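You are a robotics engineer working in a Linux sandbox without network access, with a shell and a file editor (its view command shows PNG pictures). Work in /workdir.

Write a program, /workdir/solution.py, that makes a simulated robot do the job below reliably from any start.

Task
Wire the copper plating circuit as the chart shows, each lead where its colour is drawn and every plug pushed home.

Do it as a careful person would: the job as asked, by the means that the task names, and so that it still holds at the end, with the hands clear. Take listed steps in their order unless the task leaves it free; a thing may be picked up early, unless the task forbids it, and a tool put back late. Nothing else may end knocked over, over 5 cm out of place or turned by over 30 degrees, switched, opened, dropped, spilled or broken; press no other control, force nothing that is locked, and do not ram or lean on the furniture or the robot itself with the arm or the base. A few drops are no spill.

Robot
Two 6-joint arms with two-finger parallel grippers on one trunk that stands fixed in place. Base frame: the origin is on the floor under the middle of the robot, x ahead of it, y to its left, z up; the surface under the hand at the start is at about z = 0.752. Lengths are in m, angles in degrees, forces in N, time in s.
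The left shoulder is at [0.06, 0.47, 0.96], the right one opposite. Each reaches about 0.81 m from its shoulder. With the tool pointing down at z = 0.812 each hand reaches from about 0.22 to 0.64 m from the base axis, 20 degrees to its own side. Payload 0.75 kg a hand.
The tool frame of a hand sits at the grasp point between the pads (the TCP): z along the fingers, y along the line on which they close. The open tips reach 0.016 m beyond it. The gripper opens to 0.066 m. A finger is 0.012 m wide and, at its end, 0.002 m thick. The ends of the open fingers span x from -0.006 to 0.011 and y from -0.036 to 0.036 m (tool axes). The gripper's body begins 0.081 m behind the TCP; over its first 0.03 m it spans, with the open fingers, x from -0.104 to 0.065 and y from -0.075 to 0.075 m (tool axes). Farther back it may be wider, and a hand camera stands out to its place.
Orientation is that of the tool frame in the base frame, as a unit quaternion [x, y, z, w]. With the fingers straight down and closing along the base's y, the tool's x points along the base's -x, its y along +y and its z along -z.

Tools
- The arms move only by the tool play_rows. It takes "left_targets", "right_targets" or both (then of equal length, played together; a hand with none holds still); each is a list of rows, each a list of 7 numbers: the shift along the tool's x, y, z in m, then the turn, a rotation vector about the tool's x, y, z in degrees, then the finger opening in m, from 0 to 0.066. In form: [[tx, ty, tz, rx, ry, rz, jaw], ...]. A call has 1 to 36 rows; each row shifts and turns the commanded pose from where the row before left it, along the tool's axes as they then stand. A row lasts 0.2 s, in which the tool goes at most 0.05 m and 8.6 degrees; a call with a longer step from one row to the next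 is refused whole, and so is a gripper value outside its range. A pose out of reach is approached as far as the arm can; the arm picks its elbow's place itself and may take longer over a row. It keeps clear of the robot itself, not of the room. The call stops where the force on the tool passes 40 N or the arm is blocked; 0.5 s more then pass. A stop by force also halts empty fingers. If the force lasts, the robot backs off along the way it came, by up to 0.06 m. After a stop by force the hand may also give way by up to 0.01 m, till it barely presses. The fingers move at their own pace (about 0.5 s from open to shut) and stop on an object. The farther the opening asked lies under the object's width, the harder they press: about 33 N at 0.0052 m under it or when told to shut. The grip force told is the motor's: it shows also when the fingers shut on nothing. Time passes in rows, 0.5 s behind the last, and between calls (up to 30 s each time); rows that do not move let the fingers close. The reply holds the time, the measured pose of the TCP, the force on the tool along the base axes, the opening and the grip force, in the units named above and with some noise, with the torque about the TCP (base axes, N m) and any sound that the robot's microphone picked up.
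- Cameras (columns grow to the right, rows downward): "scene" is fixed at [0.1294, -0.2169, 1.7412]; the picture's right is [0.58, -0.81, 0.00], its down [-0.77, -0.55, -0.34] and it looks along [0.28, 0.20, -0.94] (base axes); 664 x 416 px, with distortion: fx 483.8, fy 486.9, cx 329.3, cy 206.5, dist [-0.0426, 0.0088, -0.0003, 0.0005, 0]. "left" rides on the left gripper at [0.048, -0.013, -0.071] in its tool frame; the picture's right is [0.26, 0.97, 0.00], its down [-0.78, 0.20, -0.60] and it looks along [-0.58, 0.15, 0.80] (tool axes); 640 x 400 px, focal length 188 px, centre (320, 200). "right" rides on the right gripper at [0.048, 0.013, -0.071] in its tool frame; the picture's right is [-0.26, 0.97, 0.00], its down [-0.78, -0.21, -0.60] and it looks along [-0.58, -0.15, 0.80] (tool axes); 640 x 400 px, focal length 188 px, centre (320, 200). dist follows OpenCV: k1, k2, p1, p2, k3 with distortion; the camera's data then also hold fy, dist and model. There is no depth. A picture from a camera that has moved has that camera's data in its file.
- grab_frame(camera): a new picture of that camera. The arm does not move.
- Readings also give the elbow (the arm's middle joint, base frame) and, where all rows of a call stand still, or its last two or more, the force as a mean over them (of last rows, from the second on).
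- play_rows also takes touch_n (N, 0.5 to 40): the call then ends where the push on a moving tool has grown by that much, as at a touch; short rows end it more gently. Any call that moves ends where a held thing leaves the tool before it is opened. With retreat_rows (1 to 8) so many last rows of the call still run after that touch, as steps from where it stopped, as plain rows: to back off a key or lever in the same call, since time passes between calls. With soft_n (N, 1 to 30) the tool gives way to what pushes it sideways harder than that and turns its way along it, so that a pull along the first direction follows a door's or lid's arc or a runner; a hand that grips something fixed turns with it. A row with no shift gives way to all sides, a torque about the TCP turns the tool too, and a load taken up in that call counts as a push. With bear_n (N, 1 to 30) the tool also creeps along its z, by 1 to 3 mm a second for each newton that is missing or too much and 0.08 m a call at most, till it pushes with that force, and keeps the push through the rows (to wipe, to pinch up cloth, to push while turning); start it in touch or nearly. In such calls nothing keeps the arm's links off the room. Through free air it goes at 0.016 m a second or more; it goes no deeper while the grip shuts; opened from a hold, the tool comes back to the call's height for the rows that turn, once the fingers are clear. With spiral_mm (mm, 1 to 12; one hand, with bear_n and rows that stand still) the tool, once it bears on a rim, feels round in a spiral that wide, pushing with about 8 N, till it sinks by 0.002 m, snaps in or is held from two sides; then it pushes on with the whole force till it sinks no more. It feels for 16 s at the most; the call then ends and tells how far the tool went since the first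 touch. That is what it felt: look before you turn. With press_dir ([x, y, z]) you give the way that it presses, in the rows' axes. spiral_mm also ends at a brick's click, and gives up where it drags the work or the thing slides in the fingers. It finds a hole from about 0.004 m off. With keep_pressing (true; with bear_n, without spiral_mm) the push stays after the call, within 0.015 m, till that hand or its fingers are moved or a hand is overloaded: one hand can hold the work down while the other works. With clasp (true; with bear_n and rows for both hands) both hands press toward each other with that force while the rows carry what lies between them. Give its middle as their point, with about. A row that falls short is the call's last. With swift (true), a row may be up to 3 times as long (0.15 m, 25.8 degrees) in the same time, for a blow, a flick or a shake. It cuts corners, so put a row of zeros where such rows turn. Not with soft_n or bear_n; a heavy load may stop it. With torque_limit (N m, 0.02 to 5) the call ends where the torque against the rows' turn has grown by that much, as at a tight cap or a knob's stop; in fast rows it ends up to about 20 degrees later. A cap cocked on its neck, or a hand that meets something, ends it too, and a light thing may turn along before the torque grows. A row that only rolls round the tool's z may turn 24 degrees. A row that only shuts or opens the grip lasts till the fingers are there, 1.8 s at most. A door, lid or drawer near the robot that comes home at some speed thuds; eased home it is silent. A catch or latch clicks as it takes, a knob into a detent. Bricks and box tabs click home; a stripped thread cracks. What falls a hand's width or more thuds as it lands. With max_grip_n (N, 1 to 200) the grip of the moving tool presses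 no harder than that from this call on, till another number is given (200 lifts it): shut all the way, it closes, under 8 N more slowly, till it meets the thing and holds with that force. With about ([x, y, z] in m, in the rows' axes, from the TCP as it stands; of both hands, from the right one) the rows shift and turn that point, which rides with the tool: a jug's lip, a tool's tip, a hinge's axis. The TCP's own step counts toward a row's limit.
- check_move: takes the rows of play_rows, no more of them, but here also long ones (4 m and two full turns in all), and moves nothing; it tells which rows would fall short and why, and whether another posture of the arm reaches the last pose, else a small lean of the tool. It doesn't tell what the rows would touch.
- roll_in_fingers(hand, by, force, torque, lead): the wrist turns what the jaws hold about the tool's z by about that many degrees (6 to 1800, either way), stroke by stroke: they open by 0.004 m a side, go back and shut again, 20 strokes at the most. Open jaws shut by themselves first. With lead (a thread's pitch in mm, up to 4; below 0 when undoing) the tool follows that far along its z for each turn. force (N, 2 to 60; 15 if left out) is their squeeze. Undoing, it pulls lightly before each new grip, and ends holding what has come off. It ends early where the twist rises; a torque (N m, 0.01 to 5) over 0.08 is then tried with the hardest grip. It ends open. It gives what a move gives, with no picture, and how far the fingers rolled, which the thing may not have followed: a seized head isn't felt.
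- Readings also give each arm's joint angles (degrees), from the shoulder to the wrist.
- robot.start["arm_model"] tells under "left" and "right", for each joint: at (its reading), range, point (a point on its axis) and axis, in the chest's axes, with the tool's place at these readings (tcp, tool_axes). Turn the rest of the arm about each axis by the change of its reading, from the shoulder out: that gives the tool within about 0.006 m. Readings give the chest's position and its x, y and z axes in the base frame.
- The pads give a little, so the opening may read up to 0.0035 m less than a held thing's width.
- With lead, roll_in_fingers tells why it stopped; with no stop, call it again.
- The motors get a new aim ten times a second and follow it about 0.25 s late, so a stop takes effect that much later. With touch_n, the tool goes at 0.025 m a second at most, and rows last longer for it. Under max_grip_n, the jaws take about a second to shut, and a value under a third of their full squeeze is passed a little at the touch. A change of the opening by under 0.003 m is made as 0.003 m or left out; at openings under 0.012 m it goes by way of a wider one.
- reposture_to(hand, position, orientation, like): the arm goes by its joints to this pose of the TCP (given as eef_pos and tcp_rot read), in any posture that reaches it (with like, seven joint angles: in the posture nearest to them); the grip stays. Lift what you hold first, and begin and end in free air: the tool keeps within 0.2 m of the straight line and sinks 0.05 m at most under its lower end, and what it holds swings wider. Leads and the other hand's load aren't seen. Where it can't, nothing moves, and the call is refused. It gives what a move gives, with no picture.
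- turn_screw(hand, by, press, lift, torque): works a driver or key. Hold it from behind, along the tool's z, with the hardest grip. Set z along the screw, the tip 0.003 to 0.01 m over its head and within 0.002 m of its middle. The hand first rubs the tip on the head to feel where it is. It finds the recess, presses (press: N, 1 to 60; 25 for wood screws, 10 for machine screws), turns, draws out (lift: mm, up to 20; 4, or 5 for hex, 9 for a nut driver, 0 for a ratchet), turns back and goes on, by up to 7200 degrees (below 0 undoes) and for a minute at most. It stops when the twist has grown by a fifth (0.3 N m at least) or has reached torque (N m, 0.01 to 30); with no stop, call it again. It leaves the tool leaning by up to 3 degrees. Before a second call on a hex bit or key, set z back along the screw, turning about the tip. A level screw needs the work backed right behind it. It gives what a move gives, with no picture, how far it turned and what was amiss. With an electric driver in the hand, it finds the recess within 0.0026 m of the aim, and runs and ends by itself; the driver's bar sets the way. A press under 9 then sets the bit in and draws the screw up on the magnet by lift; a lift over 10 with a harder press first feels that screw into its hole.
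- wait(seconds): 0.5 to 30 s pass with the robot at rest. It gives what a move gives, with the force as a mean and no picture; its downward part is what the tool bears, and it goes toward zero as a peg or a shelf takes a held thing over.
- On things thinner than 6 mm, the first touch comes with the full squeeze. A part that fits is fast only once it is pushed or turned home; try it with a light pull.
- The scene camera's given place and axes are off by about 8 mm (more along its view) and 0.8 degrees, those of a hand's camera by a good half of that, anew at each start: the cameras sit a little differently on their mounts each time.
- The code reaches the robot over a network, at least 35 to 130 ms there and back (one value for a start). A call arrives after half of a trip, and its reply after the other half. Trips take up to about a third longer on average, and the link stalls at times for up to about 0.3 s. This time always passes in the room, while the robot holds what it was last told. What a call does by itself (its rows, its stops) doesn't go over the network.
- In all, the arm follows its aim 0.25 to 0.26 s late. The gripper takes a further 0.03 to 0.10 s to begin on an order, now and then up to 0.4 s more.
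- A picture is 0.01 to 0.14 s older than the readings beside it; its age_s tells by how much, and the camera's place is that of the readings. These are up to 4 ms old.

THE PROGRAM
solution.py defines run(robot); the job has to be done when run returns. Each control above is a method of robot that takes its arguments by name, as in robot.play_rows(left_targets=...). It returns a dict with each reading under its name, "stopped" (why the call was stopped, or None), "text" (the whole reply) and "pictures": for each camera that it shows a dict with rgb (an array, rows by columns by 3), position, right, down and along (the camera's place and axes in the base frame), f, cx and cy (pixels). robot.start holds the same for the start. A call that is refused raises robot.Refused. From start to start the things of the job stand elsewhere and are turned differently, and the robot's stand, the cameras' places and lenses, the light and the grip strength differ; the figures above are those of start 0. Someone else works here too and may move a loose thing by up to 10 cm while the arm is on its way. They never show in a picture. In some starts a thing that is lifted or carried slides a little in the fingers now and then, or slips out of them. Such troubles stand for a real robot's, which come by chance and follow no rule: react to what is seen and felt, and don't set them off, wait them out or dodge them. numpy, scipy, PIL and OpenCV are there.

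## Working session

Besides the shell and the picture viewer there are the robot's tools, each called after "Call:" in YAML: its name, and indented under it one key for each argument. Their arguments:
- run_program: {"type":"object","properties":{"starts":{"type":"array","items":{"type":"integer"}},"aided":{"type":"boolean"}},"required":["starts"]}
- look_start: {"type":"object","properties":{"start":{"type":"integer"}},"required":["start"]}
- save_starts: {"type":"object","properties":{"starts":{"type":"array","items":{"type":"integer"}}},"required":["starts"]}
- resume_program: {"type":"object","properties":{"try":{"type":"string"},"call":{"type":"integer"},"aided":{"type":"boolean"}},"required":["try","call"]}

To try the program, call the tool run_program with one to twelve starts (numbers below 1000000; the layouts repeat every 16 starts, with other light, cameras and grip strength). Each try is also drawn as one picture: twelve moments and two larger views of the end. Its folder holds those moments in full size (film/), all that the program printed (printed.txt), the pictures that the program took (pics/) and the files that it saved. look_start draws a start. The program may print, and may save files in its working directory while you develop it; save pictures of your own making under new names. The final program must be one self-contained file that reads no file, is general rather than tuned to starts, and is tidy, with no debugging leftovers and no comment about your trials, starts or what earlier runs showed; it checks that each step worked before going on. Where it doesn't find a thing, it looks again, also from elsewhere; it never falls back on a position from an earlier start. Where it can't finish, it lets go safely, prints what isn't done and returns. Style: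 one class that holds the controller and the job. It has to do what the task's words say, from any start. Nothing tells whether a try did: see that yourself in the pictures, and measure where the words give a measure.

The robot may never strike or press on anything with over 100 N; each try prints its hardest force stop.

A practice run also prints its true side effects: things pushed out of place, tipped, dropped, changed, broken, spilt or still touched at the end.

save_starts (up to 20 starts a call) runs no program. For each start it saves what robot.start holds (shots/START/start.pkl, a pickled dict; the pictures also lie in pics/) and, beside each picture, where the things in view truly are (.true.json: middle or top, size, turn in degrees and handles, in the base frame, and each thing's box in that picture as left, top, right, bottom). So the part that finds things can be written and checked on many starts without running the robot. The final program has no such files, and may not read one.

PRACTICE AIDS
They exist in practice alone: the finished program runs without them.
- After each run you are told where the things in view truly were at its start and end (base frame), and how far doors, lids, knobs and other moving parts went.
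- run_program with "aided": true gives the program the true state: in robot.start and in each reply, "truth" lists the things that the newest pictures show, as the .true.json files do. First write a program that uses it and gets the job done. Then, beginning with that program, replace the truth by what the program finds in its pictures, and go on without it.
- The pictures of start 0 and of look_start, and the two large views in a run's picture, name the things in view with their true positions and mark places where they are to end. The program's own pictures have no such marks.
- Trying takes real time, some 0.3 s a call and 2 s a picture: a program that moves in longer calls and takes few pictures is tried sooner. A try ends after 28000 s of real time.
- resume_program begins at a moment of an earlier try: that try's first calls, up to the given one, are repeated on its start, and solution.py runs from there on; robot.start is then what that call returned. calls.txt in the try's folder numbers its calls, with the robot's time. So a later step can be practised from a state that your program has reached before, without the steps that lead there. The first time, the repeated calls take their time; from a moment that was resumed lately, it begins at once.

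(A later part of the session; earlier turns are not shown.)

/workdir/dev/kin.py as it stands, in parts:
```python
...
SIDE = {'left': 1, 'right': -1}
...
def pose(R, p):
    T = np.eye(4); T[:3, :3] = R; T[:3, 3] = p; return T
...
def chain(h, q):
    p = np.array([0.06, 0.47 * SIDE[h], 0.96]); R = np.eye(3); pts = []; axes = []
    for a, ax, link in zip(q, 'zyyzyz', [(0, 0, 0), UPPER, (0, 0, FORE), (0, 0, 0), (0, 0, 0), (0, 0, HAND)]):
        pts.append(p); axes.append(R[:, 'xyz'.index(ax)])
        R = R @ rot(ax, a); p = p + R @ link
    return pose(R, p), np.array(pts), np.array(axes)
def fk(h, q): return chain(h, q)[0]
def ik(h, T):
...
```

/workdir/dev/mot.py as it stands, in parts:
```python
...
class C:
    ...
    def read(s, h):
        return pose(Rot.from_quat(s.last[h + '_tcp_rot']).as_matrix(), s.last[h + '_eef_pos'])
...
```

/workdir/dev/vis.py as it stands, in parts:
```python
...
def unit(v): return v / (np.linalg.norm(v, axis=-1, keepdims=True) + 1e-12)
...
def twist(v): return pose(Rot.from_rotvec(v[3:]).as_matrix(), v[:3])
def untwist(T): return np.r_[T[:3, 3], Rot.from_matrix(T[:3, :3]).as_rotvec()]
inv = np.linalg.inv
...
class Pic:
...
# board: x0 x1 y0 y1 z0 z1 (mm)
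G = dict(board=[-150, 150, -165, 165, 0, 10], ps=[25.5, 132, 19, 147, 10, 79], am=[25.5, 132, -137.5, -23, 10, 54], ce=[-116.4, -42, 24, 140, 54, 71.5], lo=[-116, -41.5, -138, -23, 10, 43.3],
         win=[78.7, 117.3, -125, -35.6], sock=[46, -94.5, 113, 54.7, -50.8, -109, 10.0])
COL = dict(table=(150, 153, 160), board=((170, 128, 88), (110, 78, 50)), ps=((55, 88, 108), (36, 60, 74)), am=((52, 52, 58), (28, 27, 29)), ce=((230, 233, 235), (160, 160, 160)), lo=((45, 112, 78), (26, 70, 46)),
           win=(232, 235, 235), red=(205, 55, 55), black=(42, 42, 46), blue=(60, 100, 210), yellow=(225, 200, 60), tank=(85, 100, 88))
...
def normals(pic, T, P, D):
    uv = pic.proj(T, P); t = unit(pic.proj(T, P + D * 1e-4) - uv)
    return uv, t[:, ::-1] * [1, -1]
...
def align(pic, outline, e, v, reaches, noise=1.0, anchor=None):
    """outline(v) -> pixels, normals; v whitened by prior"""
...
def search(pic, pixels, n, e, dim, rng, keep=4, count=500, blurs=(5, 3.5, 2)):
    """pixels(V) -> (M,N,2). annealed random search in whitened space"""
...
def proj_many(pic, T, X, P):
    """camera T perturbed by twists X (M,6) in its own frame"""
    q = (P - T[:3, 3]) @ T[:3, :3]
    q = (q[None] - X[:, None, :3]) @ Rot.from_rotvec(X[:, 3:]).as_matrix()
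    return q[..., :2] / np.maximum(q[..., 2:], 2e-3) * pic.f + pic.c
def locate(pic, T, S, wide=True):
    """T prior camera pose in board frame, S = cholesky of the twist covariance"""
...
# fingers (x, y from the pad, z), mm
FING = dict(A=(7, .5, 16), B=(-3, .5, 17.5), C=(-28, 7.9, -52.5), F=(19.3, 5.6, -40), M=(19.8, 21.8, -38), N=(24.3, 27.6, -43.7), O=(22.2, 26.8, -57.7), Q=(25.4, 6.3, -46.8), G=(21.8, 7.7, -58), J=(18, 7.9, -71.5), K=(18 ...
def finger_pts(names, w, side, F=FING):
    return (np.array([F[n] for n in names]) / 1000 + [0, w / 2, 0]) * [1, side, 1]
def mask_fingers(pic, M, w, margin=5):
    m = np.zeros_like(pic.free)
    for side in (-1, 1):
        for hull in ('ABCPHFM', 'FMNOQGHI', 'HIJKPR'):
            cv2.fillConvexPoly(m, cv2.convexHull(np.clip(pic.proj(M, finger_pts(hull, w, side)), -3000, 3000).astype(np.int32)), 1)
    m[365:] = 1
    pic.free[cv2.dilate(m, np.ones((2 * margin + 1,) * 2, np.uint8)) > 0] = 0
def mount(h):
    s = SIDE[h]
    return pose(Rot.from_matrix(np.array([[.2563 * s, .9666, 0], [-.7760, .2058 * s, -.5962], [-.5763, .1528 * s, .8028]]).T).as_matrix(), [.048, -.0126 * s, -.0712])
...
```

```bash
cd /workdir; python3 -c "
import pickle,cv2,numpy as np
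L=pickle.load(open('runs/004_start5/log.pkl','rb'))
print([(i,l['cam'],l['tag']) for i,l in enumerate(L)])
ims=[L[i]['pic']['rgb'] for i in (1,6,9,13,14,18)]
cv2.imwrite('view/a.png',np.vstack([np.hstack(ims[i*2:i*2+2]) for i in range(3)])[:,:,::-1])
"; cat runs/004_start5/printed.txt | cut -c1-250 | head -30
```

```text
[(0, 'scene', ''), (1, 'left', ''), (2, 'left', ''), (3, 'left', ''), (4, 'left', ''), (5, 'left', ''), (6, 'left', ''), (7, 'left', ''), (8, 'left', ''), (9, 'left', ''), (10, 'left', ''), (11, 'left', ''), (12, 'left', ''), (13, 'left', ''), (14, 'left', ''), (15, 'left', ''), (16, 'left', ''), (17, 'left', ''), (18, 'left', ''), (19, 'left', ''), (20, 'left', ''), (21, 'right', ''), (22, 'right', ''), (23, 'right', ''), (24, 'right', ''), (25, 'right', ''), (26, 'right', ''), (27, 'right', ''), (28, 'right', ''), (29, 'right', ''), (30, 'right', ''), (31, 'right', ''), (32, 'right', ''), (33, 'right', ''), (34, 'right', ''), (35, 'right', ''), (36, 'right', ''), (37, 'right', ''), (38, 'right', ''), (39, 'right', ''), (40, 'right', ''), (41, 'right', 'jaw'), (42, 'left', 'grip'), (43, 'left', 'grip'), (44, 'left', 'grip'), (45, 'left', 'grip'), (46, 'left', 'grip'), (47, 'left', 'grip'), (48, 'left', 'grip'), (49, 'left', 'grip'), (50, 'right', 'jaw'), (51, 'left', 'grip'), (52, 'right', 'jaw'), (53, 'left', 'grip'), (54, 'right', 'jaw'), (55, 'left', 'grip'), (56, 'right', 'jaw'), (57, 'left', 'grip'), (58, 'right', 'jaw'), (59, 'left', 'grip')]
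left 6 dq [-0.33  0.91 -0.47 -0.04  0.07 -0.33] t 1.8 err [ 1.5 -2.9 -2. ] [0.2 0.5 0. ] F [4.0, -2.7, 1.5] q [30.6, -14.0, 0.0, 111.3, 0.1, 83.3, 30.5] w 0.066 0.1 None []
right 8 dq [-0.12  0.52 -0.19  0.33 -0.44 -0.04] t 4.0 err [ 2.6  1.5 -1.3] [ 0.3 -0.  -0.1] F [5.0, 1.6, 0.3] q [18.3, -19.2, 0.0, 115.8, 0.4, 83.3, 18.3] w 0.066 0.0 None []
left 6 dq [-0.17 -1.06  0.64  0.12  0.23 -0.26] t 5.9 err [-3.4  3.4  3. ] [-0.1 -0.2  0.1] F [-3.3, 4.2, -1.4] q [52.9, -4.8, 0.0, 97.5, -8.1, 81.1, 53.8] w 0.066 0.1 None []
left 5 dq [-0.06 -0.74  0.56  0.08  0.29 -0.61] t 7.6 err [-1.9  3.5  2.1] [-0.1  0.   0.6] F [-2.1, 5.0, -1.4] q [63.2, 5.2, 0.0, 91.2, -14.5, 69.4, 47.1] w 0.066 0.1 None []
left 5 dq [-0.24 -0.84  0.68  0.34 -0.38 -0.44] t 9.3 err [-1.8  0.8  3.6] [-0.3 -0.5  0.1] F [-4.3, 5.1, -0.8] q [55.0, 21.1, 0.0, 78.2, -6.3, 72.1, 36.5] w 0.066 0.1 None []
left 5 dq [-0.13 -0.9   0.74 -0.08 -0.09  0.24] t 11.0 err [-2.8  1.   4. ] [-0.2 -0.1 -0.4] F [-4.2, 4.5, 0.4] q [48.8, 28.7, 0.0, 73.6, -7.8, 71.0, 50.5] w 0.066 0.0 None []
left 6 dq [-0.05 -0.46 -0.6   0.32  0.59 -0.59] t 13.0 err [ 1.4 -0.6  8.1] [-0.5 -0.5  0.6] F [1.0, -0.9, 2.1] q [54.8, 31.7, 0.0, 74.6, -22.3, 50.0, 46.3] w 0.066 0.0 None []
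left 7 dq [-0.17  1.78 -0.49 -0.24  0.37  0.2 ] t 15.1 err [ -1.1   0.  -13.8] [1.3 0.8 0.1] F [3.0, -6.0, -2.5] q [55.0, 30.6, 0.0, 96.5, -66.8, 43.2, 102.2] w 0.066 0.2 None []
left 6 dq [-0.02 -0.56  0.02 -0.2   0.71  0.45] t 17.0 err [0.4 1.8 5.3] [ 0.2 -0.3  0.3] F [-3.4, 5.7, 1.4] q [59.1, 40.0, 0.0, 75.3, -56.3, 36.1, 78.0] w 0.066 0.0 None []
left 5 dq [-0.18  2.09 -0.88 -0.69  0.25  0.66] t 18.7 err [ -1.2  -1.5 -16.6] [ 1.4  1.  -0. ] F [4.5, -6.3, -3.2] q [57.2, 35.4, 0.0, 87.8, -63.5, 38.6, 92.3] w 0.066 0.1 None []
left 6 dq [ 0.27  1.94 -0.61  0.17  0.09  0.35] t 20.6 err [  2.5   0.7 -12.8] [1.6 0.2 0. ] F [1.9, -6.1, -3.0] q [74.2, 30.2, 0.0, 97.5, -61.9, 57.0, 111.7] w 0.066 0.2 None []
left 6 dq [ 0.1  -0.54  0.18  0.37  0.86 -0.14] t 22.6 err [2.5 3.2 5.2] [ 0.1 -0.6  0.7] F [-1.8, 6.3, 1.6] q [75.1, 37.1, 0.0, 81.1, -60.8, 47.1, 93.4] w 0.066 0.0 None []
left 7 dq [-0.14  1.28 -0.32  0.26  0.39  0.  ] t 24.7 err [ 0.2 -0.3 -7.2] [ 1.1 -0.  -0.1] F [1.1, -5.7, -3.1] q [67.8, 14.8, 0.0, 123.1, -83.7, 35.1, 117.3] w 0.066 0.1 None []
left 11 dq [-0.2  -0.78  0.41  0.44  0.01 -0.44] t 27.6 err [-1.1  1.1  4.5] [-0.1 -0.6  0.1] F [-2.6, 4.2, 0.4] q [54.5, 21.5, 0.0, 85.2, -9.1, 67.4, 57.6] w 0.066 0.0 None []
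left 8 dq [-0.09  0.29 -0.46 -0.11 -0.26 -0.07] t 29.9 err [ 2.2 -2.1 -0.6] [-0.2 -0.3  0.1] F [2.7, -1.0, 0.9] q [25.5, 21.8, 0.0, 90.5, 12.6, 94.8, 23.5] w 0.066 0.0 None []
left 5 dq [-0.1  -0.98 -0.29 -0.14  0.06 -0.08] t 31.6 err [ 2.9 -2.6  7. ] [-0.6 -1.   0. ] F [0.8, -0.5, 2.1] q [25.5, 30.0, 0.0, 96.4, 12.8, 80.2, 20.2] w 0.066 0.0 None []
left 5 dq [-0.41  1.13 -0.26 -0.28  0.13  0.2 ] t 33.3 err [-2.6 -2.1 -4.7] [ 0.1  1.  -0.4] F [5.3, -2.2, -2.3] q [22.5, 22.1, 0.0, 117.6, 21.9, 66.1, 28.6] w 0.066 0.0 None []
left 8 dq [ 0.05 -0.73  0.19 -0.7   0.01  0.  ] t 35.7 err [-0.2 -2.2  4.7] [-0.8 -0.2  0.4] F [-6.0, 3.6, 0.4] q [24.2, 40.0, 0.0, 80.6, 2.8, 88.8, 3.6] w 0.066 0.0 None []
left 8 dq [ 0.1   1.77 -0.58 -0.47 -0.04 -0.22] t 38.0 err [ -0.2  -0.9 -10.8] [0.3 1.1 0.5] F [6.3, -3.0, -1.8] q [32.0, 34.4, 0.0, 81.9, -13.2, 91.8, -25.0] w 0.066 0.0 None []
left 11 dq [-0.07  0.96 -0.28 -0.33  0.49  0.59] t 40.9 err [-2.  -0.4 -4.6] [ 0.3  1.1 -0.5] F [3.9, -3.2, -1.5] q [29.6, 10.7, 0.0, 118.3, 0.4, 52.2, 28.8] w 0.066 0.0 None []
left 10 dq [ 0.07  0.92  0.6  -0.54 -0.31  0.58] t 43.6 err [-3.4  0.5 -8.3] [ 0.2  1.3 -0.3] F [0.1, -0.3, -3.6] q [29.4, 4.4, 0.0, 114.1, 0.6, 62.7, 88.9] w 0.066 0.0 None []
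left 10 dq [ 0.28  0.67  0.67 -0.38 -0.09 -0.01] t 46.3 err [-1.3  1.1 -7.2] [0.3 1.3 0.3] F [0.9, -0.1, -3.7] q [32.0, -6.5, 0.0, 104.6, 0.3, 83.2, 32.3] w 0.066 0.0 None []
right 8 dq [-0.42 -0.89  0.66  0.29  0.06 -0.47] t 48.6 err [-1.3 -4.4  1.7] [0.2 0.1 0. ] F [-2.9, -3.7, -2.5] q [52.3, -4.6, 0.0, 97.6, -7.7, 80.9, 53.1] w 0.066 0.0 None []
right 5 dq [-0.04 -0.55  0.27  0.02  0.48  0.23] t 50.3 err [-1.2 -3.2  2.1] [-0.1  0.1 -0.4] F [-1.4, -4.1, -1.2] q [63.1, 5.5, 0.0, 90.8, -14.4, 69.7, 46.8] w 0.066 0.1 None []
right 5 dq [ 0.32 -0.74  0.69 -0.26 -0.4   0.51] t 52.0 err [-2.5 -0.2  2.7] [ 0.3 -0.4 -0.1] F [-4.1, -6.7, -2.3] q [55.0, 21.2, 0.0, 78.2, -6.2, 72.1, 36.5] w 0.066 0.0 None []
right 5 dq [ 0.22 -0.58  0.28  0.03  0.49 -0.07] t 53.7 err [-3.2 -0.6  3.5] [-0.1  0.1  0.2] F [-3.5, -4.4, -0.8] q [48.9, 28.9, 0.0, 73.4, -7.9, 71.4, 50.7] w 0.066 0.0 None []
right 6 dq [-0.05 -0.53 -0.56  0.17  0.71  0.36] t 55.6 err [0.9 0.  7.9] [ 0.6 -0.1 -0.7] F [0.7, 0.6, 2.4] q [54.7, 31.7, 0.0, 74.5, -21.9, 50.2, 46.1] w 0.066 0.0 None []
right 7 dq [ 0.18  1.48 -0.56  0.92  0.31 -0.72] t 57.7 err [ -1.8   0.6 -11.9] [-1.1  1.1 -0.1] F [3.7, 5.8, -2.9] q [55.1, 30.3, 0.0, 96.5, -66.3, 43.1, 101.8] w 0.066 0.0 None []
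right 6 dq [-0.08 -0.56  0.6  -0.26  0.27  0.56] t 59.7 err [ 0.2 -3.2  2.4] [ 0.1 -0.  -0.5] F [-3.2, -4.8, 0.3] q [59.0, 40.0, 0.0, 75.8, -56.5, 35.7, 78.7] w 0.066 0.1 None []
right 5 dq [ 0.19  1.66 -0.5   0.27  0.   -0.23] t 61.4 err [ -1.6   1.5 -14. ] [-1.   0.8  0.2] F [4.0, 5.4, -3.5] q [57.2, 35.1, 0.0, 88.2, -64.2, 38.3, 93.0] w 0.066 0.0 None []
```

View /workdir/view/a.png

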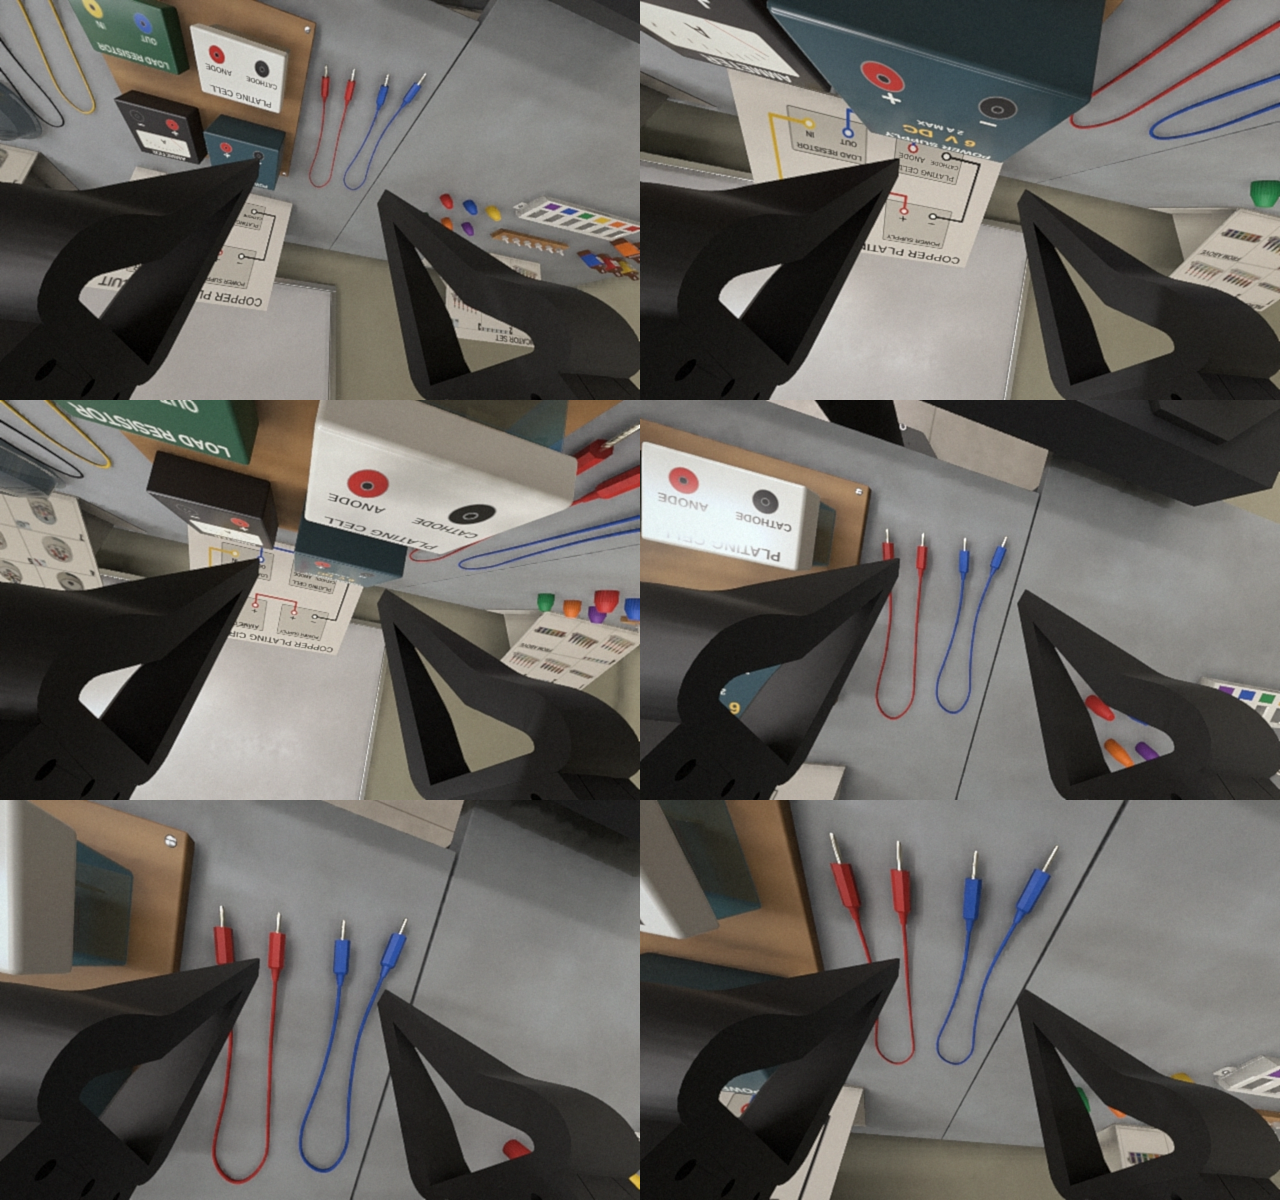

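```bash
cd /workdir; cat dev/t1.py; sed -n '/sweep/,$p' runs/004_start5/printed.txt | cut -c1-110 | head -52; python3 - <<'E'
import pickle
d=pickle.load(open('/workdir/shots/5/start.pkl','rb'))
print(d.keys()); print(d['text'][:1500]); print(d['arm_model']['left'])
print({k:(v if k!='rgb' else v.shape) for k,v in d['pictures']['left'].items()})
E
```

```text
import sys,pickle,time; sys.path.insert(0,'dev')
from vis import *
L=pickle.load(open('runs/004_start5/log.pkl','rb'))
B=pose(np.eye(3),[.42,0.0,.74])
ims=[];out=[]
for i,l in enumerate(L):
    if l['tag']=='grip':continue
    pic=Pic(l['pic']);h=l['cam']
    if h!='scene': mask_fingers(pic,mount(h),l['last'][h+'_gripper_width'],10)
    t=time.time()
    b=locate(pic,inv(B)@pic.T,np.diag([.015]*3+[.04]*3 if h!='scene' else [.03]*3+[.02]*3))
    if h=='scene': B=pic.T@inv(b['T']);print(untwist(B));B=pose(np.eye(3),[*B[:2,3],.74])
    if b is None: print(i,h,None);continue
    E=B@b['T']@inv(pic.T)
    print(i,h,'%.2f s q %.2f n %d'%(time.time()-t,b['q'],b['n']),np.round(((B@b['T'])[:3,3]-pic.T[:3,3])*1000,1),np.round(np.degrees(untwist(E)[3:]),1),np.round(np.sqrt(np.diag(b['cov']))[:3]*1000,1))
    ims.append(draw(pic,b,1)[:400,:640]);out.append((i,b['T'],b['q']))
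pickle.dump(out,open('dev/t1.pkl','wb'))
cv2.imwrite('view/a.png',np.vstack([np.hstack([ims[j] for j in r]) for r in [(0,1,4),(6,8,9),(14,15,22),(26,27,29),(31,34,36)]])[:,:,::-1])
sweep
right 2 dq [-0.15 -0.26  0.    0.12  0.29 -0.17] t 92.8 err [ 1.1 -1.9  2.3] [-0.  -0.1 -0.3] F [1.0, 0.7, 0.4
right 2 dq [ 0.01  0.09 -0.13 -0.29  0.27  0.14] t 93.8 err [ 0.8 -0.4  0.4] [-0.2 -0.2 -0.2] F [0.6, 1.1, 1.2
right 2 dq [-0.05  0.37  0.1  -0.51 -0.13  0.51] t 94.9 err [ 0.7 -0.4 -3.4] [-0.2 -0.1 -0.1] F [2.8, 3.8, 0.5
right 2 dq [-0.14  0.65  0.11 -0.17 -0.31  0.02] t 95.9 err [ 0.7 -0.6 -6.8] [-0.5  0.3  0.2] F [3.2, 4.2, -0.
right 2 dq [-0.02  1.06 -0.19 -0.13  0.18 -0.14] t 96.9 err [ 0.6 -0.5 -9. ] [-1.   0.3 -0. ] F [2.5, 3.1, -1.
right 2 dq [-0.04  1.47 -0.55  0.49  0.33 -0.59] t 97.9 err [  0.5   0.  -11.8] [-1.2  0.8 -0.1] F [3.6, 6.3, 
right 2 dq [-0.11  1.38 -0.02 -0.23 -0.16  0.03] t 98.9 err [  0.8  -0.8 -12.8] [-1.1  0.5  0.1] F [3.6, 4.8, 
right 2 dq [ 0.21  1.03  0.35 -0.16  0.19  0.36] t 99.9 err [ -2.3  -1.2 -12. ] [-1.1  0.6 -0.1] F [0.2, -0.5,
right 2 dq [ 0.29  0.7   0.4  -0.12  0.44  0.42] t 100.9 err [-2.9 -1.5 -9.2] [-1.   0.5 -0.3] F [0.4, 2.2, -1
right 2 dq [0.24 0.33 0.67 0.25 0.34 0.2 ] t 101.9 err [-3.7 -2.4 -7.9] [-0.8  0.7 -0.3] F [-3.1, -2.3, -0.9] 
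right 2 dq [ 0.25  0.03  0.78 -0.03  0.16  0.63] t 102.9 err [-3.6 -2.  -5.3] [-0.3  0.5 -0.3] F [-3.7, -3.5, 
right 2 dq [ 0.38 -0.24  0.88 -0.29  0.23  0.94] t 103.9 err [-4.3 -1.5 -2.8] [-0.1  0.2 -0.3] F [-2.9, -5.3, 
right 2 dq [ 0.19 -0.49  0.28  0.49  0.58 -0.28] t 104.9 err [-2.5 -1.6  2.1] [-0.2  0.2 -0.3] F [-3.3, -3.6, 
right 2 dq [ 0.2  -0.67  0.37  0.53  0.39 -0.16] t 105.9 err [-2.9 -1.1  3.2] [ 0.1  0.2 -0.2] F [-2.8, -3.4, 
right 2 dq [ 0.21 -0.7   0.52  0.55  0.4  -0.3 ] t 106.9 err [-3.3 -1.6  2.6] [-0.1  0.3 -0.1] F [-3.9, -4.7, 
right 2 dq [ 0.18 -0.74  0.64  0.55  0.02  0.1 ] t 107.9 err [-3.5 -0.9  2.3] [ 0.4  0.4 -0.1] F [-3.7, -6.0, 
right 2 dq [ 0.33 -0.66  0.65 -0.06  0.43  0.34] t 108.9 err [-3.6 -1.3  2.4] [-0.  -0.  -0.2] F [-4.5, -5.2, 
right 2 dq [ 0.18 -0.75  0.78 -0.05  0.12  0.69] t 109.9 err [-3.  -1.7  2.5] [ 0.4  0.1 -0.3] F [-4.1, -4.5, 
right 2 dq [ 0.19 -0.62  0.38  0.34  0.24 -0.26] t 110.9 err [-2.5 -0.6  3.2] [0.  0.1 0. ] F [-2.7, -4.2, -0.
right 2 dq [ 0.2  -0.54  0.36  0.39  0.35 -0.21] t 112.0 err [-2.6 -0.9  2.4] [-0.   0.1 -0.1] F [-5.4, -5.3, 
right 2 dq [ 0.21 -0.57  0.41  0.47  0.37 -0.13] t 113.0 err [-2.9 -1.   2.2] [ 0.   0.2 -0.2] F [-3.5, -5.2, 
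right 2 dq [ 0.17 -0.63  0.52  0.37  0.33  0.06] t 114.0 err [-2.8 -1.6  2.2] [ 0.1  0.2 -0.3] F [-3.3, -4.7, 
right 2 dq [-0.17  1.06 -0.33  0.28  0.11 -0.41] t 115.2 err [ 1.4 -0.9 -9. ] [-0.9  0.6 -0.1] F [3.6, 5.3, -1
right 15 dq [ 0.1   1.23 -0.26  0.33 -0.28 -0.12] t 118.8 err [ 0.1  2.  -7. ] [0.  0.7 0. ] F [5.7, 2.4, -2.4
sweep
right 2 dq [-0.18  1.25 -0.25  0.18 -0.27 -0.41] t 119.8 err [ 1.2  0.  -7.2] [0.  0.7 0. ] F [4.5, 2.5, -1.3]
right 2 dq [-0.21  1.29 -0.24  0.11 -0.34 -0.6 ] t 120.8 err [ 1.4 -0.3 -7.6] [0.1 0.7 0.2] F [5.5, 2.4, -1.5]
right 2 dq [-0.24  1.39 -0.34  0.11 -0.29 -0.67] t 121.9 err [ 1.8 -0.3 -7.8] [0.1 0.7 0.2] F [5.6, 3.1, -1.9]
right 2 dq [-0.3   1.27 -0.28  0.17 -0.28 -0.77] t 122.9 err [ 1.8 -0.4 -7.1] [0.2 0.7 0.2] F [4.6, 1.4, -1.8]
right 2 dq [-0.36  1.04  0.14  0.2  -0.66 -0.49] t 123.8 err [ 1.2 -1.  -7.6] [ 0.1  0.5 -0.2] F [5.5, 2.7, -2
right 2 dq [-0.32  0.98  0.06  0.07 -0.65 -0.44] t 124.9 err [ 1.7 -1.  -7.1] [ 0.   0.4 -0.1] F [5.1, 0.7, -1
right 2 dq [-0.36  1.14 -0.17  0.17 -0.42 -0.4 ] t 125.9 err [ 2.1 -0.6 -6.8] [ 0.1  0.5 -0.2] F [5.1, 1.8, -1
right 2 dq [-0.09  0.79  0.18  0.45 -0.12 -0.13] t 126.9 err [-1.4  0.4 -5. ] [ 0.   0.9 -0.2] F [0.9, 0.1, -2
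right 2 dq [0.11 0.4  0.51 0.32 0.02 0.03] t 128.0 err [-3.6  0.1 -3.6] [-0.2  1.  -0.1] F [-0.6, -0.3, -1.2] 
right 2 dq [ 0.08  0.09  0.67  0.44  0.05 -0.08] t 128.9 err [-4.2  0.1 -2.1] [ 0.   0.9 -0. ] F [-2.6, -0.5, 
right 2 dq [ 0.04 -0.19  0.55  0.34  0.27  0.02] t 130.0 err [-3.8 -0.3  0.2] [ 0.   0.7 -0.1] F [-3.2, -1.4, 
right 2 dq [ 0.03 -0.54  0.54  0.48  0.21 -0.07] t 131.0 err [-3.4  0.3  2.3] [ 0.3  0.4 -0.1] F [-4.2, -1.6, 
right 2 dq [ 0.08 -0.84  0.64  0.45  0.06 -0.08] t 132.0 err [-3.3  0.6  3.5] [ 0.5  0.  -0. ] F [-5.1, -1.6, 
right 2 dq [ 0.17 -0.55  0.26  0.47  0.43 -0.03] t 133.0 err [-3.1  1.4  3.6] [0.4 0.3 0.1] F [-5.4, -2.4, 0.1
right 2 dq [ 0.16 -0.61  0.51  0.24  0.14 -0.23] t 134.0 err [-3.1  0.5  2.6] [0.3 0.1 0.3] F [-3.6, -1.7, 0.8
right 2 dq [ 0.13 -0.58  0.42  0.39  0.45 -0.08] t 135.0 err [-3.7  0.6  3.2] [0.3 0.4 0.1] F [-5.9, -2.0, 1.5
right 2 dq [ 0.05 -0.63  0.61  0.57  0.31 -0.3 ] t 136.0 err [-4.   0.6  2.9] [0.5 0.5 0.1] F [-6.0, -2.5, 0.1
right 2 dq [ 0.21 -0.61  0.43  0.44  0.41 -0.01] t 137.0 err [-3.9  1.4  3.4] [0.3 0.4 0.1] F [-4.3, -1.1, -0.
right 2 dq [ 0.17 -0.57  0.32  0.54  0.46 -0.05] t 138.0 err [-3.5  1.6  3.6] [0.4 0.4 0.1] F [-5.7, -1.7, 0.8
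right 2 dq [ 0.07 -0.42  0.23  0.44  0.58 -0.11] t 139.0 err [-3.1  0.8  3.1] [0.3 0.5 0.1] F [-5.4, -2.4, 1.1
right 2 dq [ 0.11 -0.51  0.31  0.48  0.61 -0.06] t 140.1 err [-3.6  1.   3.5] [0.3 0.5 0. ] F [-5.4, -2.0, 0.3
right 2 dq [ 0.22 -0.57  0.39  0.24  0.19 -0.04] t 141.0 err [-2.8  1.2  2.8] [0.2 0.1 0.2] F [-3.3, -1.4, 1.7
right 3 dq [-0.24  1.06 -0.12  0.04 -0.28 -0.27] t 142.2 err [ 1.1 -1.  -6.6] [-0.1  0.6 -0.1] F [4.7, 1.6, -1
right 8 dq [ 0.03  1.13  0.43 -0.19  0.18 -0.18] t 144.5 err [ -0.7  -1.6 -10.9] [-1.5  0.9  0.2] F [0.1, 0.9,
left 15 dq [-0.05 -1.01  0.54  0.52  0.35 -0.46] t 148.2 err [-2.9  3.9  3.2] [ 0.3 -0.2  0.1] F [-3.5, 3.3, -
left 11 dq [ 0.24  1.01 -0.29  0.43  0.19 -0.09] t 151.0 err [ 3.3 -0.8 -6.7] [ 0.6  0.5 -0.1] F [4.9, -2.5, -
dict_keys(['stopped', 'text', 'clock', 'left_eef_pos', 'left_tcp_rot', 'left_ft_force', 'left_wrist_torque', 'left_gripper_width', 'left_finger_force', 'left_joint angles', 'left_elbow', 'right_eef_pos', 'right_tcp_rot', 'right_ft_force', 'right_wrist_torque', 'right_gripper_width', 'right_finger_force', 'right_joint angles', 'right_elbow', 'chest position', 'chest axes', 'pictures', 'arm_model'])
clock: 0.0
left_eef_pos: [0.3318, 0.124, 1.0215]
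left_tcp_rot: [0.001, 1.0, 0.004, -0.004]
left_ft_force: [0.2, 0.3, -0.6]
left_wrist_torque: [0.02, -0.01, 0.0]
left_gripper_width: 0.066
left_finger_force: 0.1
left_joint angles: [51.9, 16.5, 0.0, 75.3, 0.0, 88.9, 51.8]
left_elbow: [0.148, 0.3581, 1.231]
right_eef_pos: [0.3271, -0.136, 1.0196]
right_tcp_rot: [0.0, 1.0, -0.005, -0.003]
right_ft_force: [0.3, 1.2, 0.6]
right_wrist_torque: [-0.01, 0.07, 0.0]
right_gripper_width: 0.066
right_finger_force: 0.1
right_joint angles: [51.4, 14.0, 0.0, 79.3, -0.1, 87.4, 51.4]
right_elbow: [0.141, -0.3679, 1.2371]
chest position: [-0.0, -0.0, 0.96]
chest axes: [[1.0, 0.0, 0.0], [0.0, 1.0, 0.0], [0.0, 0.0, 1.0]]
{'at': [51.87, 16.51, 0.0, 75.25, -0.01, 88.91, 51.77], 'range': [[-175.0, 175.0], [-104.0, 70.0], [0.0, 0.0], [2.0, 178.0], [-175.0, 175.0], [-105.0, 126.0], [-175.0, 175.0]], 'point': [[0.06, 0.47, -0.048], [0.06, 0.47, 0.0], [0.06, 0.47, 0.0], [0.1479, 0.358, 0.2707], [0.2713, 0.2008, 0.2645], [0.3331, 0.1222, 0.2615], [0.3323, 0.1232, 0.1567]], 'axis': [[0.0, 0.0, -1.0], [0.7866, 0.6175, 0.0], [0.0, 0.0, 0.0], [0.7866, 0.6175, 0.0], [-0.6172, 0.7862, 0.0308], [0.7866, 0.6175, 0.0002], [0.0072, -0.0095, 0.9999]], 'slides': [False, False, False, False, False, False, False], 'tcp': [0.3317, 0.124, 0.0617], 'tool_axes': [[-1.0, 0.0009, 0.0064], [0.001, 1.0, 0.0094], [-0.0064, 0.0095, -0.9999]]}
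{'position': array([0.2841, 0.1112, 1.0931]), 'right': array([-0.255 ,  0.9669,  0.0123]), 'down': array([0.7792, 0.198 , 0.5946]), 'along': array([ 0.5725,  0.1612, -0.804 ]), 'f': 188.2, 'cx': 320.0, 'cy': 200.0, 'age_s': 0.042, 'rgb': (400, 640, 3)}
```

```bash
cd /workdir; python3 - <<'E'
import re
s=open('dev/vis.py').read()
old=s[s.index("G = dict(board"):s.index("COL = dict")]
new='''G = dict(board=[-149.8, 149.8, -165.35, 165.35, 0, 9.6], ps=[24.9, 134.9, 15.85, 144.65, 9.6, 80], am=[25.3, 134.6, -139.95, -25.35, 9.6, 54], ce=[-114.9, -39.2, 21.95, 138.25, 51.5, 72.9], lo=[-114.4, -39.7, -140.55, -25.15, 9.6, 45],
         win=[79.4, 118.4, -127.75, -38.15], sock=[47.4, -92.8, 110.15, 51.65, -53.75, -111.85, 9.6])
'''
s=s.replace(old,new)
s=s.replace("A=(7, .5, 16), B=(-3, .5, 17.5), C=(-28, 7.9, -52.5)","A=(8.5, .7, 16.3), B=(-1.2, .2, 14.7), C=(-25.6, 6.8, -53.5)").replace("M=(19.8, 21.8, -38)","M=(18.8, 25.2, -36.6)")
s+='''
def fedges(w):
    P,D=[],[]
    for side in (-1,1):
        for (a,b),lo,hi,n in [('MA',.3,.93,14),('AB',.3,.7,4),('BC',.06,.93,30)]:
            p=finger_pts(a+b,w,side)
            for u in np.linspace(lo,hi,n): P.append(p[0]+(p[1]-p[0])*u);D.append(unit(p[0]-p[1])*side)
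    return np.array(P),np.array(D)
def fit_mount(d,h,w):
    pic=Pic(d);pic.opp[...,1:]=0;S=np.diag([.005]*3+[.006]*3)
    P,D=fedges(w);M=mount(h);e=np.tile([100.,0,0],(len(P),1))
    best=None
    for v in search(pic,lambda V:proj_many(pic,M,V@S.T,P),normals(pic,M,P,D)[1],e,6,np.random.default_rng(0)):
        v,wt,H,r=align(pic,lambda v:normals(pic,M@twist(S@v),P,D),e,v,(6,4,3,2,2),1.)
        if best is None or wt.sum()>best[1].sum(): best=(v,wt,H)
    return M@twist(S@best[0]),S@inv(best[2])@S.T,best[1].mean()
'''
open('dev/vis.py','w').write(s)
E
cat > dev/t2.py <<'E'
import sys,pickle,time; sys.path.insert(0,'dev')
from vis import *
from scipy.optimize import least_squares
L=pickle.load(open('runs/004_start5/log.pkl','rb'))
d=pickle.load(open('shots/5/start.pkl','rb'))
M={h:fit_mount(d['pictures'][h],h,.066) for h in SIDE}
for h in SIDE: print(h,np.round(untwist(inv(mount(h))@M[h][0])*[1e3,1e3,1e3,57,57,57],2),np.round(np.sqrt(np.diag(M[h][1]))*[1e3,1e3,1e3,57,57,57],2))
B=pose(np.eye(3),[.42,0.0,.74]);obs=[]
for i,l in enumerate(L):
    h=l['cam']
    if l['tag']=='grip' or h=='scene':continue
    pic=Pic(l['pic']);mask_fingers(pic,M[h][0],l['last'][h+'_gripper_width'],5)
    b=locate(pic,inv(B)@pic.T,np.diag([.015]*3+[.04]*3))
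    if b is None or b['q']<.45: print(i,'bad',b and b['q']);continue
    Tr=pic.T@inv(mount(h));q=ik(h,Tr);qc=ik(h,l['cmd'][h])
    obs.append(dict(i=i,h=h,q=q,qc=qc,T=b['T'],cov=b['cov'],qq=b['q'],n=b['n']))
pickle.dump((M,obs),open('dev/t2.pkl','wb'))
E
python3 dev/t2.py
cat > dev/t3.py <<'E'
import sys,pickle,time; sys.path.insert(0,'dev')
from vis import *
from scipy.optimize import least_squares
M,obs=pickle.load(open('dev/t2.pkl','rb'))
def torques(h,q):
    T,pts,ax=chain(h,q)
    masses=[(.8,(pts[1]+pts[2])/2,2),(.7,(pts[2]+pts[3])/2,3),(.9,T[:3,3]-.12*T[:3,2],6)]
    return np.array([sum(ax[j]@np.cross(c-pts[j],[0,0,-9.81*m]) for m,c,k in masses if j<k) for j in range(6)])
U=np.array([1e3]*3+[57.3]*3)
for name,use in [('off',(1,0,0,0)),('off+sag',(1,1,0,0)),('off+sag+back',(1,1,1,0)),('off+sag+gain',(1,1,0,1)),('all',(1,1,1,1))]:
  print(name)
  def model(x,o):
    k=6+30*(o['h']=='right');p=x[k:k+30].reshape(5,6)
    q=o['q']+p[0]*2+use[1]*p[1]*torques(o['h'],o['q'])*[0,.4,.6,1,1,0]+use[2]*p[2]*.5*np.tanh((o['qc']-o['q'])/.2)+use[3]*p[3]*.02*(o['q']-[-45*SIDE[o['h']],20,90,0,70,-45*SIDE[o['h']]])
    B=pose(np.eye(3),[.42,0,.74])@twist(x[:6]*[.02,.02,.002,.002,.002,.02])
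    return inv(B)@fk(o['h'],q)@M[o['h']][0]@twist(np.linalg.cholesky(M[o['h']][1])@p[4])
  def res(x):
    return np.concatenate([x]+[np.linalg.solve(np.linalg.cholesky(o['cov']+np.diag([.001]*3+[.003]*3)**2),untwist(inv(model(x,o))@o['T'])) for o in obs])
  r=least_squares(res,np.zeros(66),loss='soft_l1',f_scale=2,max_nfev=8)
  E=np.array([untwist(inv(model(r.x,o))@o['T'])*U for o in obs])
  print(' cost',r.cost,np.round(np.median(np.abs(E),0)*1.48,2));print(np.round(r.x.reshape(-1,6),2))
  if name=='all':
    for o,e in zip(obs,E): print(o['i'],o['h'],np.round(e,1),np.round(np.sqrt(np.diag(o['cov']))*U,1),round(o['qq'],2),o['n'])
E
python3 dev/t3.py
```

```text
left [-0.56 -5.47 -2.28  0.07 -0.08 -0.28] [0.52 0.46 0.43 0.28 0.28 0.18]
right [ -1.12   1.88 -11.28   0.04  -0.15  -0.02] [0.56 0.56 0.49 0.29 0.29 0.18]
15 bad None
16 bad 0.42705069353930003
19 bad None
26 bad 0.4349488874364368
33 bad 0.37277676698006557
34 bad 0.26488845073497885
35 bad 0.0785348317511084
36 bad 0.07107938185558792
37 bad 0.1459796093166238
38 bad 0.22513506310431702
39 bad None
off
 cost 53.811433367608736 [1.55 2.33 1.08 0.41 0.15 0.13]
[[-0.19 -0.13  2.31  0.42 -2.2  -0.79]
 [-0.63 -0.09  0.01  0.8  -0.61 -0.46]
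 [ 0.    0.    0.   -0.    0.   -0.  ]
 [-0.   -0.   -0.    0.    0.   -0.  ]
 [ 0.    0.    0.   -0.   -0.   -0.  ]
 [ 0.33  0.13  0.53  0.22 -0.19 -0.13]
 [-1.05 -0.51  0.2   1.96  1.53 -0.32]
 [ 0.    0.   -0.   -0.    0.   -0.  ]
 [ 0.    0.   -0.   -0.    0.   -0.  ]
 [-0.    0.   -0.    0.    0.   -0.  ]
 [ 0.36  1.15  0.8   0.55 -0.3  -0.14]]
off+sag
 cost 74.46136114579701 [2.59 2.04 1.13 0.37 0.19 0.23]
[[-0.28 -0.15  0.33  0.12 -0.22 -0.72]
 [-0.69  0.14  0.17  0.74 -0.65 -0.54]
 [ 0.   -0.03 -0.14  0.1  -0.07  0.  ]
 [-0.   -0.   -0.    0.    0.   -0.  ]
 [ 0.   -0.    0.    0.   -0.    0.  ]
 [ 0.06 -0.08  0.04  0.02 -0.11 -0.06]
 [-1.03 -0.37 -0.04  2.01  1.44 -0.31]
 [-0.   -0.01  0.35  0.34  0.06  0.  ]
 [-0.   -0.   -0.   -0.    0.   -0.  ]
 [-0.    0.    0.    0.   -0.   -0.  ]
 [ 0.02  0.4   0.2   0.16 -0.03 -0.02]]
off+sag+back
 cost 59.58906934972116 [1.7  2.06 0.95 0.36 0.2  0.21]
[[-0.3  -0.15  0.62  0.2  -0.38 -0.77]
 [-0.71  0.08  0.15  0.76 -0.61 -0.53]
 [-0.   -0.01 -0.1   0.15 -0.01  0.  ]
 [ 0.13 -0.04  0.06  0.24  0.2   0.17]
 [ 0.   -0.    0.    0.    0.    0.  ]
 [ 0.15 -0.11  0.09  0.03 -0.18 -0.09]
 [-1.03 -0.54 -0.14  2.01  1.43 -0.31]
 [ 0.    0.07  0.46  0.52  0.2   0.  ]
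 [ 0.06 -0.03 -0.1   0.15  0.13 -0.05]
 [-0.    0.   -0.    0.    0.    0.  ]
 [ 0.13  0.58  0.3   0.24 -0.11 -0.06]]
off+sag+gain
 cost 53.929466479977606 [1.57 1.9  0.95 0.37 0.19 0.18]
[[-0.27 -0.19  0.62  0.2  -0.44 -0.76]
 [-0.67  0.14  0.15  0.7  -0.61 -0.46]
 [ 0.   -0.01 -0.19  0.15 -0.04 -0.  ]
 [ 0.   -0.   -0.    0.    0.   -0.  ]
 [ 0.16  0.11  0.14  0.14  0.24  0.29]
 [ 0.13 -0.06  0.13  0.05 -0.15 -0.08]
 [-1.13 -0.38 -0.04  2.02  1.45 -0.42]
 [-0.   -0.06  0.39  0.27  0.12 -0.  ]
 [-0.   -0.   -0.   -0.   -0.    0.  ]
 [ 0.17  0.1  -0.28 -0.25  0.36  0.04]
 [ 0.08  0.5   0.31  0.22 -0.08 -0.05]]
all
 cost 92.1069237715738 [2.55 1.33 1.78 0.38 0.23 0.2 ]
[[-0.2  -0.06  0.07  0.07 -0.1  -0.33]
 [-0.53  0.09  0.07  0.66 -0.58 -0.53]
 [-0.    0.02 -0.04  0.01 -0.   -0.  ]
 [ 0.03 -0.06  0.07  0.09  0.15 -0.02]
 [ 0.19 -0.01  0.08  0.01  0.22  0.21]
 [-0.02 -0.09 -0.01 -0.02 -0.05 -0.04]
 [-0.99 -0.18  0.1   1.84  1.23 -0.43]
 [ 0.   -0.09  0.19  0.09 -0.02 -0.  ]
 [-0.01 -0.   -0.1   0.12  0.04 -0.09]
 [-0.34  0.05 -0.14 -0.21 -0.05  0.18]
 [-0.07  0.19  0.09  0.07  0.02 -0.  ]]
1 left [ 2.8  0.5  0.6  0.2 -0.2 -0.2] [1.3 2.  1.7 0.3 0.2 0.2] 0.61 564
2 left [ 2.2 -0.4  0.1 -0.1 -0.2 -0.3] [1.6 1.7 1.  0.3 0.2 0.2] 0.62 596
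3 left [ 1.5 -0.6  0.4 -0.1 -0.3 -0.3] [1.1 1.3 0.7 0.3 0.2 0.2] 0.55 580
4 left [ 2.  -1.2  1.2  0.1 -0.3 -0.2] [1.1 1.2 0.7 0.3 0.2 0.1] 0.63 383
5 left [ 0.6 -0.8 -0.3 -0.2 -0.  -0.1] [1.  0.9 0.6 0.3 0.2 0.2] 0.6 381
6 left [ 0.2 -0.4  0.1 -0.1  0.   0.1] [0.9 0.6 0.5 0.3 0.3 0.2] 0.53 229
7 left [-0.1 -1.7  0.1 -0.4  0.1  0.1] [0.9 0.6 0.5 0.2 0.3 0.2] 0.51 251
8 left [ 0.1 -0.9 -0.  -0.3 -0.  -0. ] [0.7 0.6 0.4 0.2 0.2 0.1] 0.51 314
9 left [-1.2  0.5 -0.8 -0.1 -0.   0. ] [0.4 0.6 0.4 0.2 0.1 0.1] 0.49 479
10 left [-1.6  2.1  1.   0.2  0.2 -0.2] [0.6 0.6 0.6 0.2 0.2 0.1] 0.52 439
11 left [-1.  -0.4 -0.1 -0.3 -0.1 -0.1] [0.6 0.5 0.4 0.1 0.2 0.1] 0.46 550
12 left [ 1.9  0.1  1.2  0.3 -0.3 -0.2] [0.7 0.9 0.5 0.2 0.1 0.1] 0.62 487
13 left [ 0.4 -0.8  5.1  0.1 -0.4  0. ] [1.6 1.8 2.  0.5 0.5 0.4] 0.55 195
14 left [ 1.7  0.7  6.3  0.6 -1.4  0.8] [5.3 3.6 2.2 0.6 1.5 1.1] 0.47 68
17 left [ 2.6  1.6  2.6 -0.  -0.8  0.5] [ 9.4  9.3 11.7  1.6  1.8  1.1] 0.52 57
18 left [ 2.1  0.3  1.6  0.6 -0.7  0.4] [5.7 2.6 3.7 1.  1.5 0.7] 0.5 67
20 left [ 3.  -0.5  2.2  0.3 -0.3 -0.2] [1.  1.8 1.7 0.3 0.2 0.2] 0.6 499
21 right [-2.4  4.5  1.8  1.   0.1 -0.1] [2.  2.8 2.3 0.4 0.3 0.3] 0.65 460
22 right [-2.5  2.3 -0.1  0.6  0.3  0.1] [2.2 2.4 1.1 0.4 0.3 0.2] 0.65 528
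23 right [-1.6  2.3  0.5  0.7  0.4 -0. ] [1.4 1.4 0.9 0.3 0.2 0.2] 0.63 529
24 right [ 0.6  0.8  1.4  0.6 -0.  -0.2] [1.1 1.5 0.9 0.4 0.2 0.2] 0.6 378
25 right [ 0.5  0.3  1.4  0.7  0.  -0. ] [1.2 1.1 0.7 0.3 0.2 0.2] 0.62 375
27 right [ 1.8 -0.7  2.3  0.1 -0.   0.1] [0.7 0.6 0.5 0.3 0.2 0.1] 0.53 280
28 right [ 1.  -1.6  2.9 -0.1 -0.  -0. ] [0.7 0.6 0.4 0.3 0.2 0.1] 0.54 235
29 right [ 1.7  3.   0.7  0.7  0.1 -0.2] [0.7 0.6 0.5 0.2 0.1 0.1] 0.5 417
30 right [ 2.6  3.4 -0.3  0.5  0.1  0.1] [0.5 0.6 0.6 0.2 0.1 0.1] 0.54 431
31 right [1.2 3.  4.1 0.5 0.1 0. ] [0.9 0.8 0.7 0.2 0.2 0.2] 0.57 396
32 right [-0.2  3.   1.4  1.   0.1 -0.4] [0.9 1.2 0.7 0.3 0.2 0.2] 0.62 437
40 right [-1.8  1.1  2.2  0.4  0.1  0.1] [1.5 3.2 3.1 0.5 0.3 0.3] 0.53 432
41 right [-1.7  4.1  1.6  1.1  0.2 -0.4] [1.3 1.5 1.2 0.3 0.2 0.2] 0.63 488
50 right [ 3.8 -1.8  3.   0.2 -0.8 -0.3] [4.6 4.8 2.6 0.9 0.8 0.5] 0.52 300
52 right [-1.4 -1.9 -0.8 -0.2  0.2  0.1] [3.  3.3 1.  0.5 0.5 0.2] 0.62 354
54 right [-1.3 -2.2 -0.7 -0.2  0.1  0.1] [2.9 3.1 1.  0.5 0.5 0.2] 0.6 395
56 right [-2.1 -0.9 -0.9 -0.   0.3  0.1] [2.6 2.7 0.9 0.4 0.4 0.2] 0.62 429
58 right [-2.7  0.1 -1.2  0.1  0.4  0.2] [2.5 2.4 0.8 0.4 0.4 0.2] 0.62 461
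```

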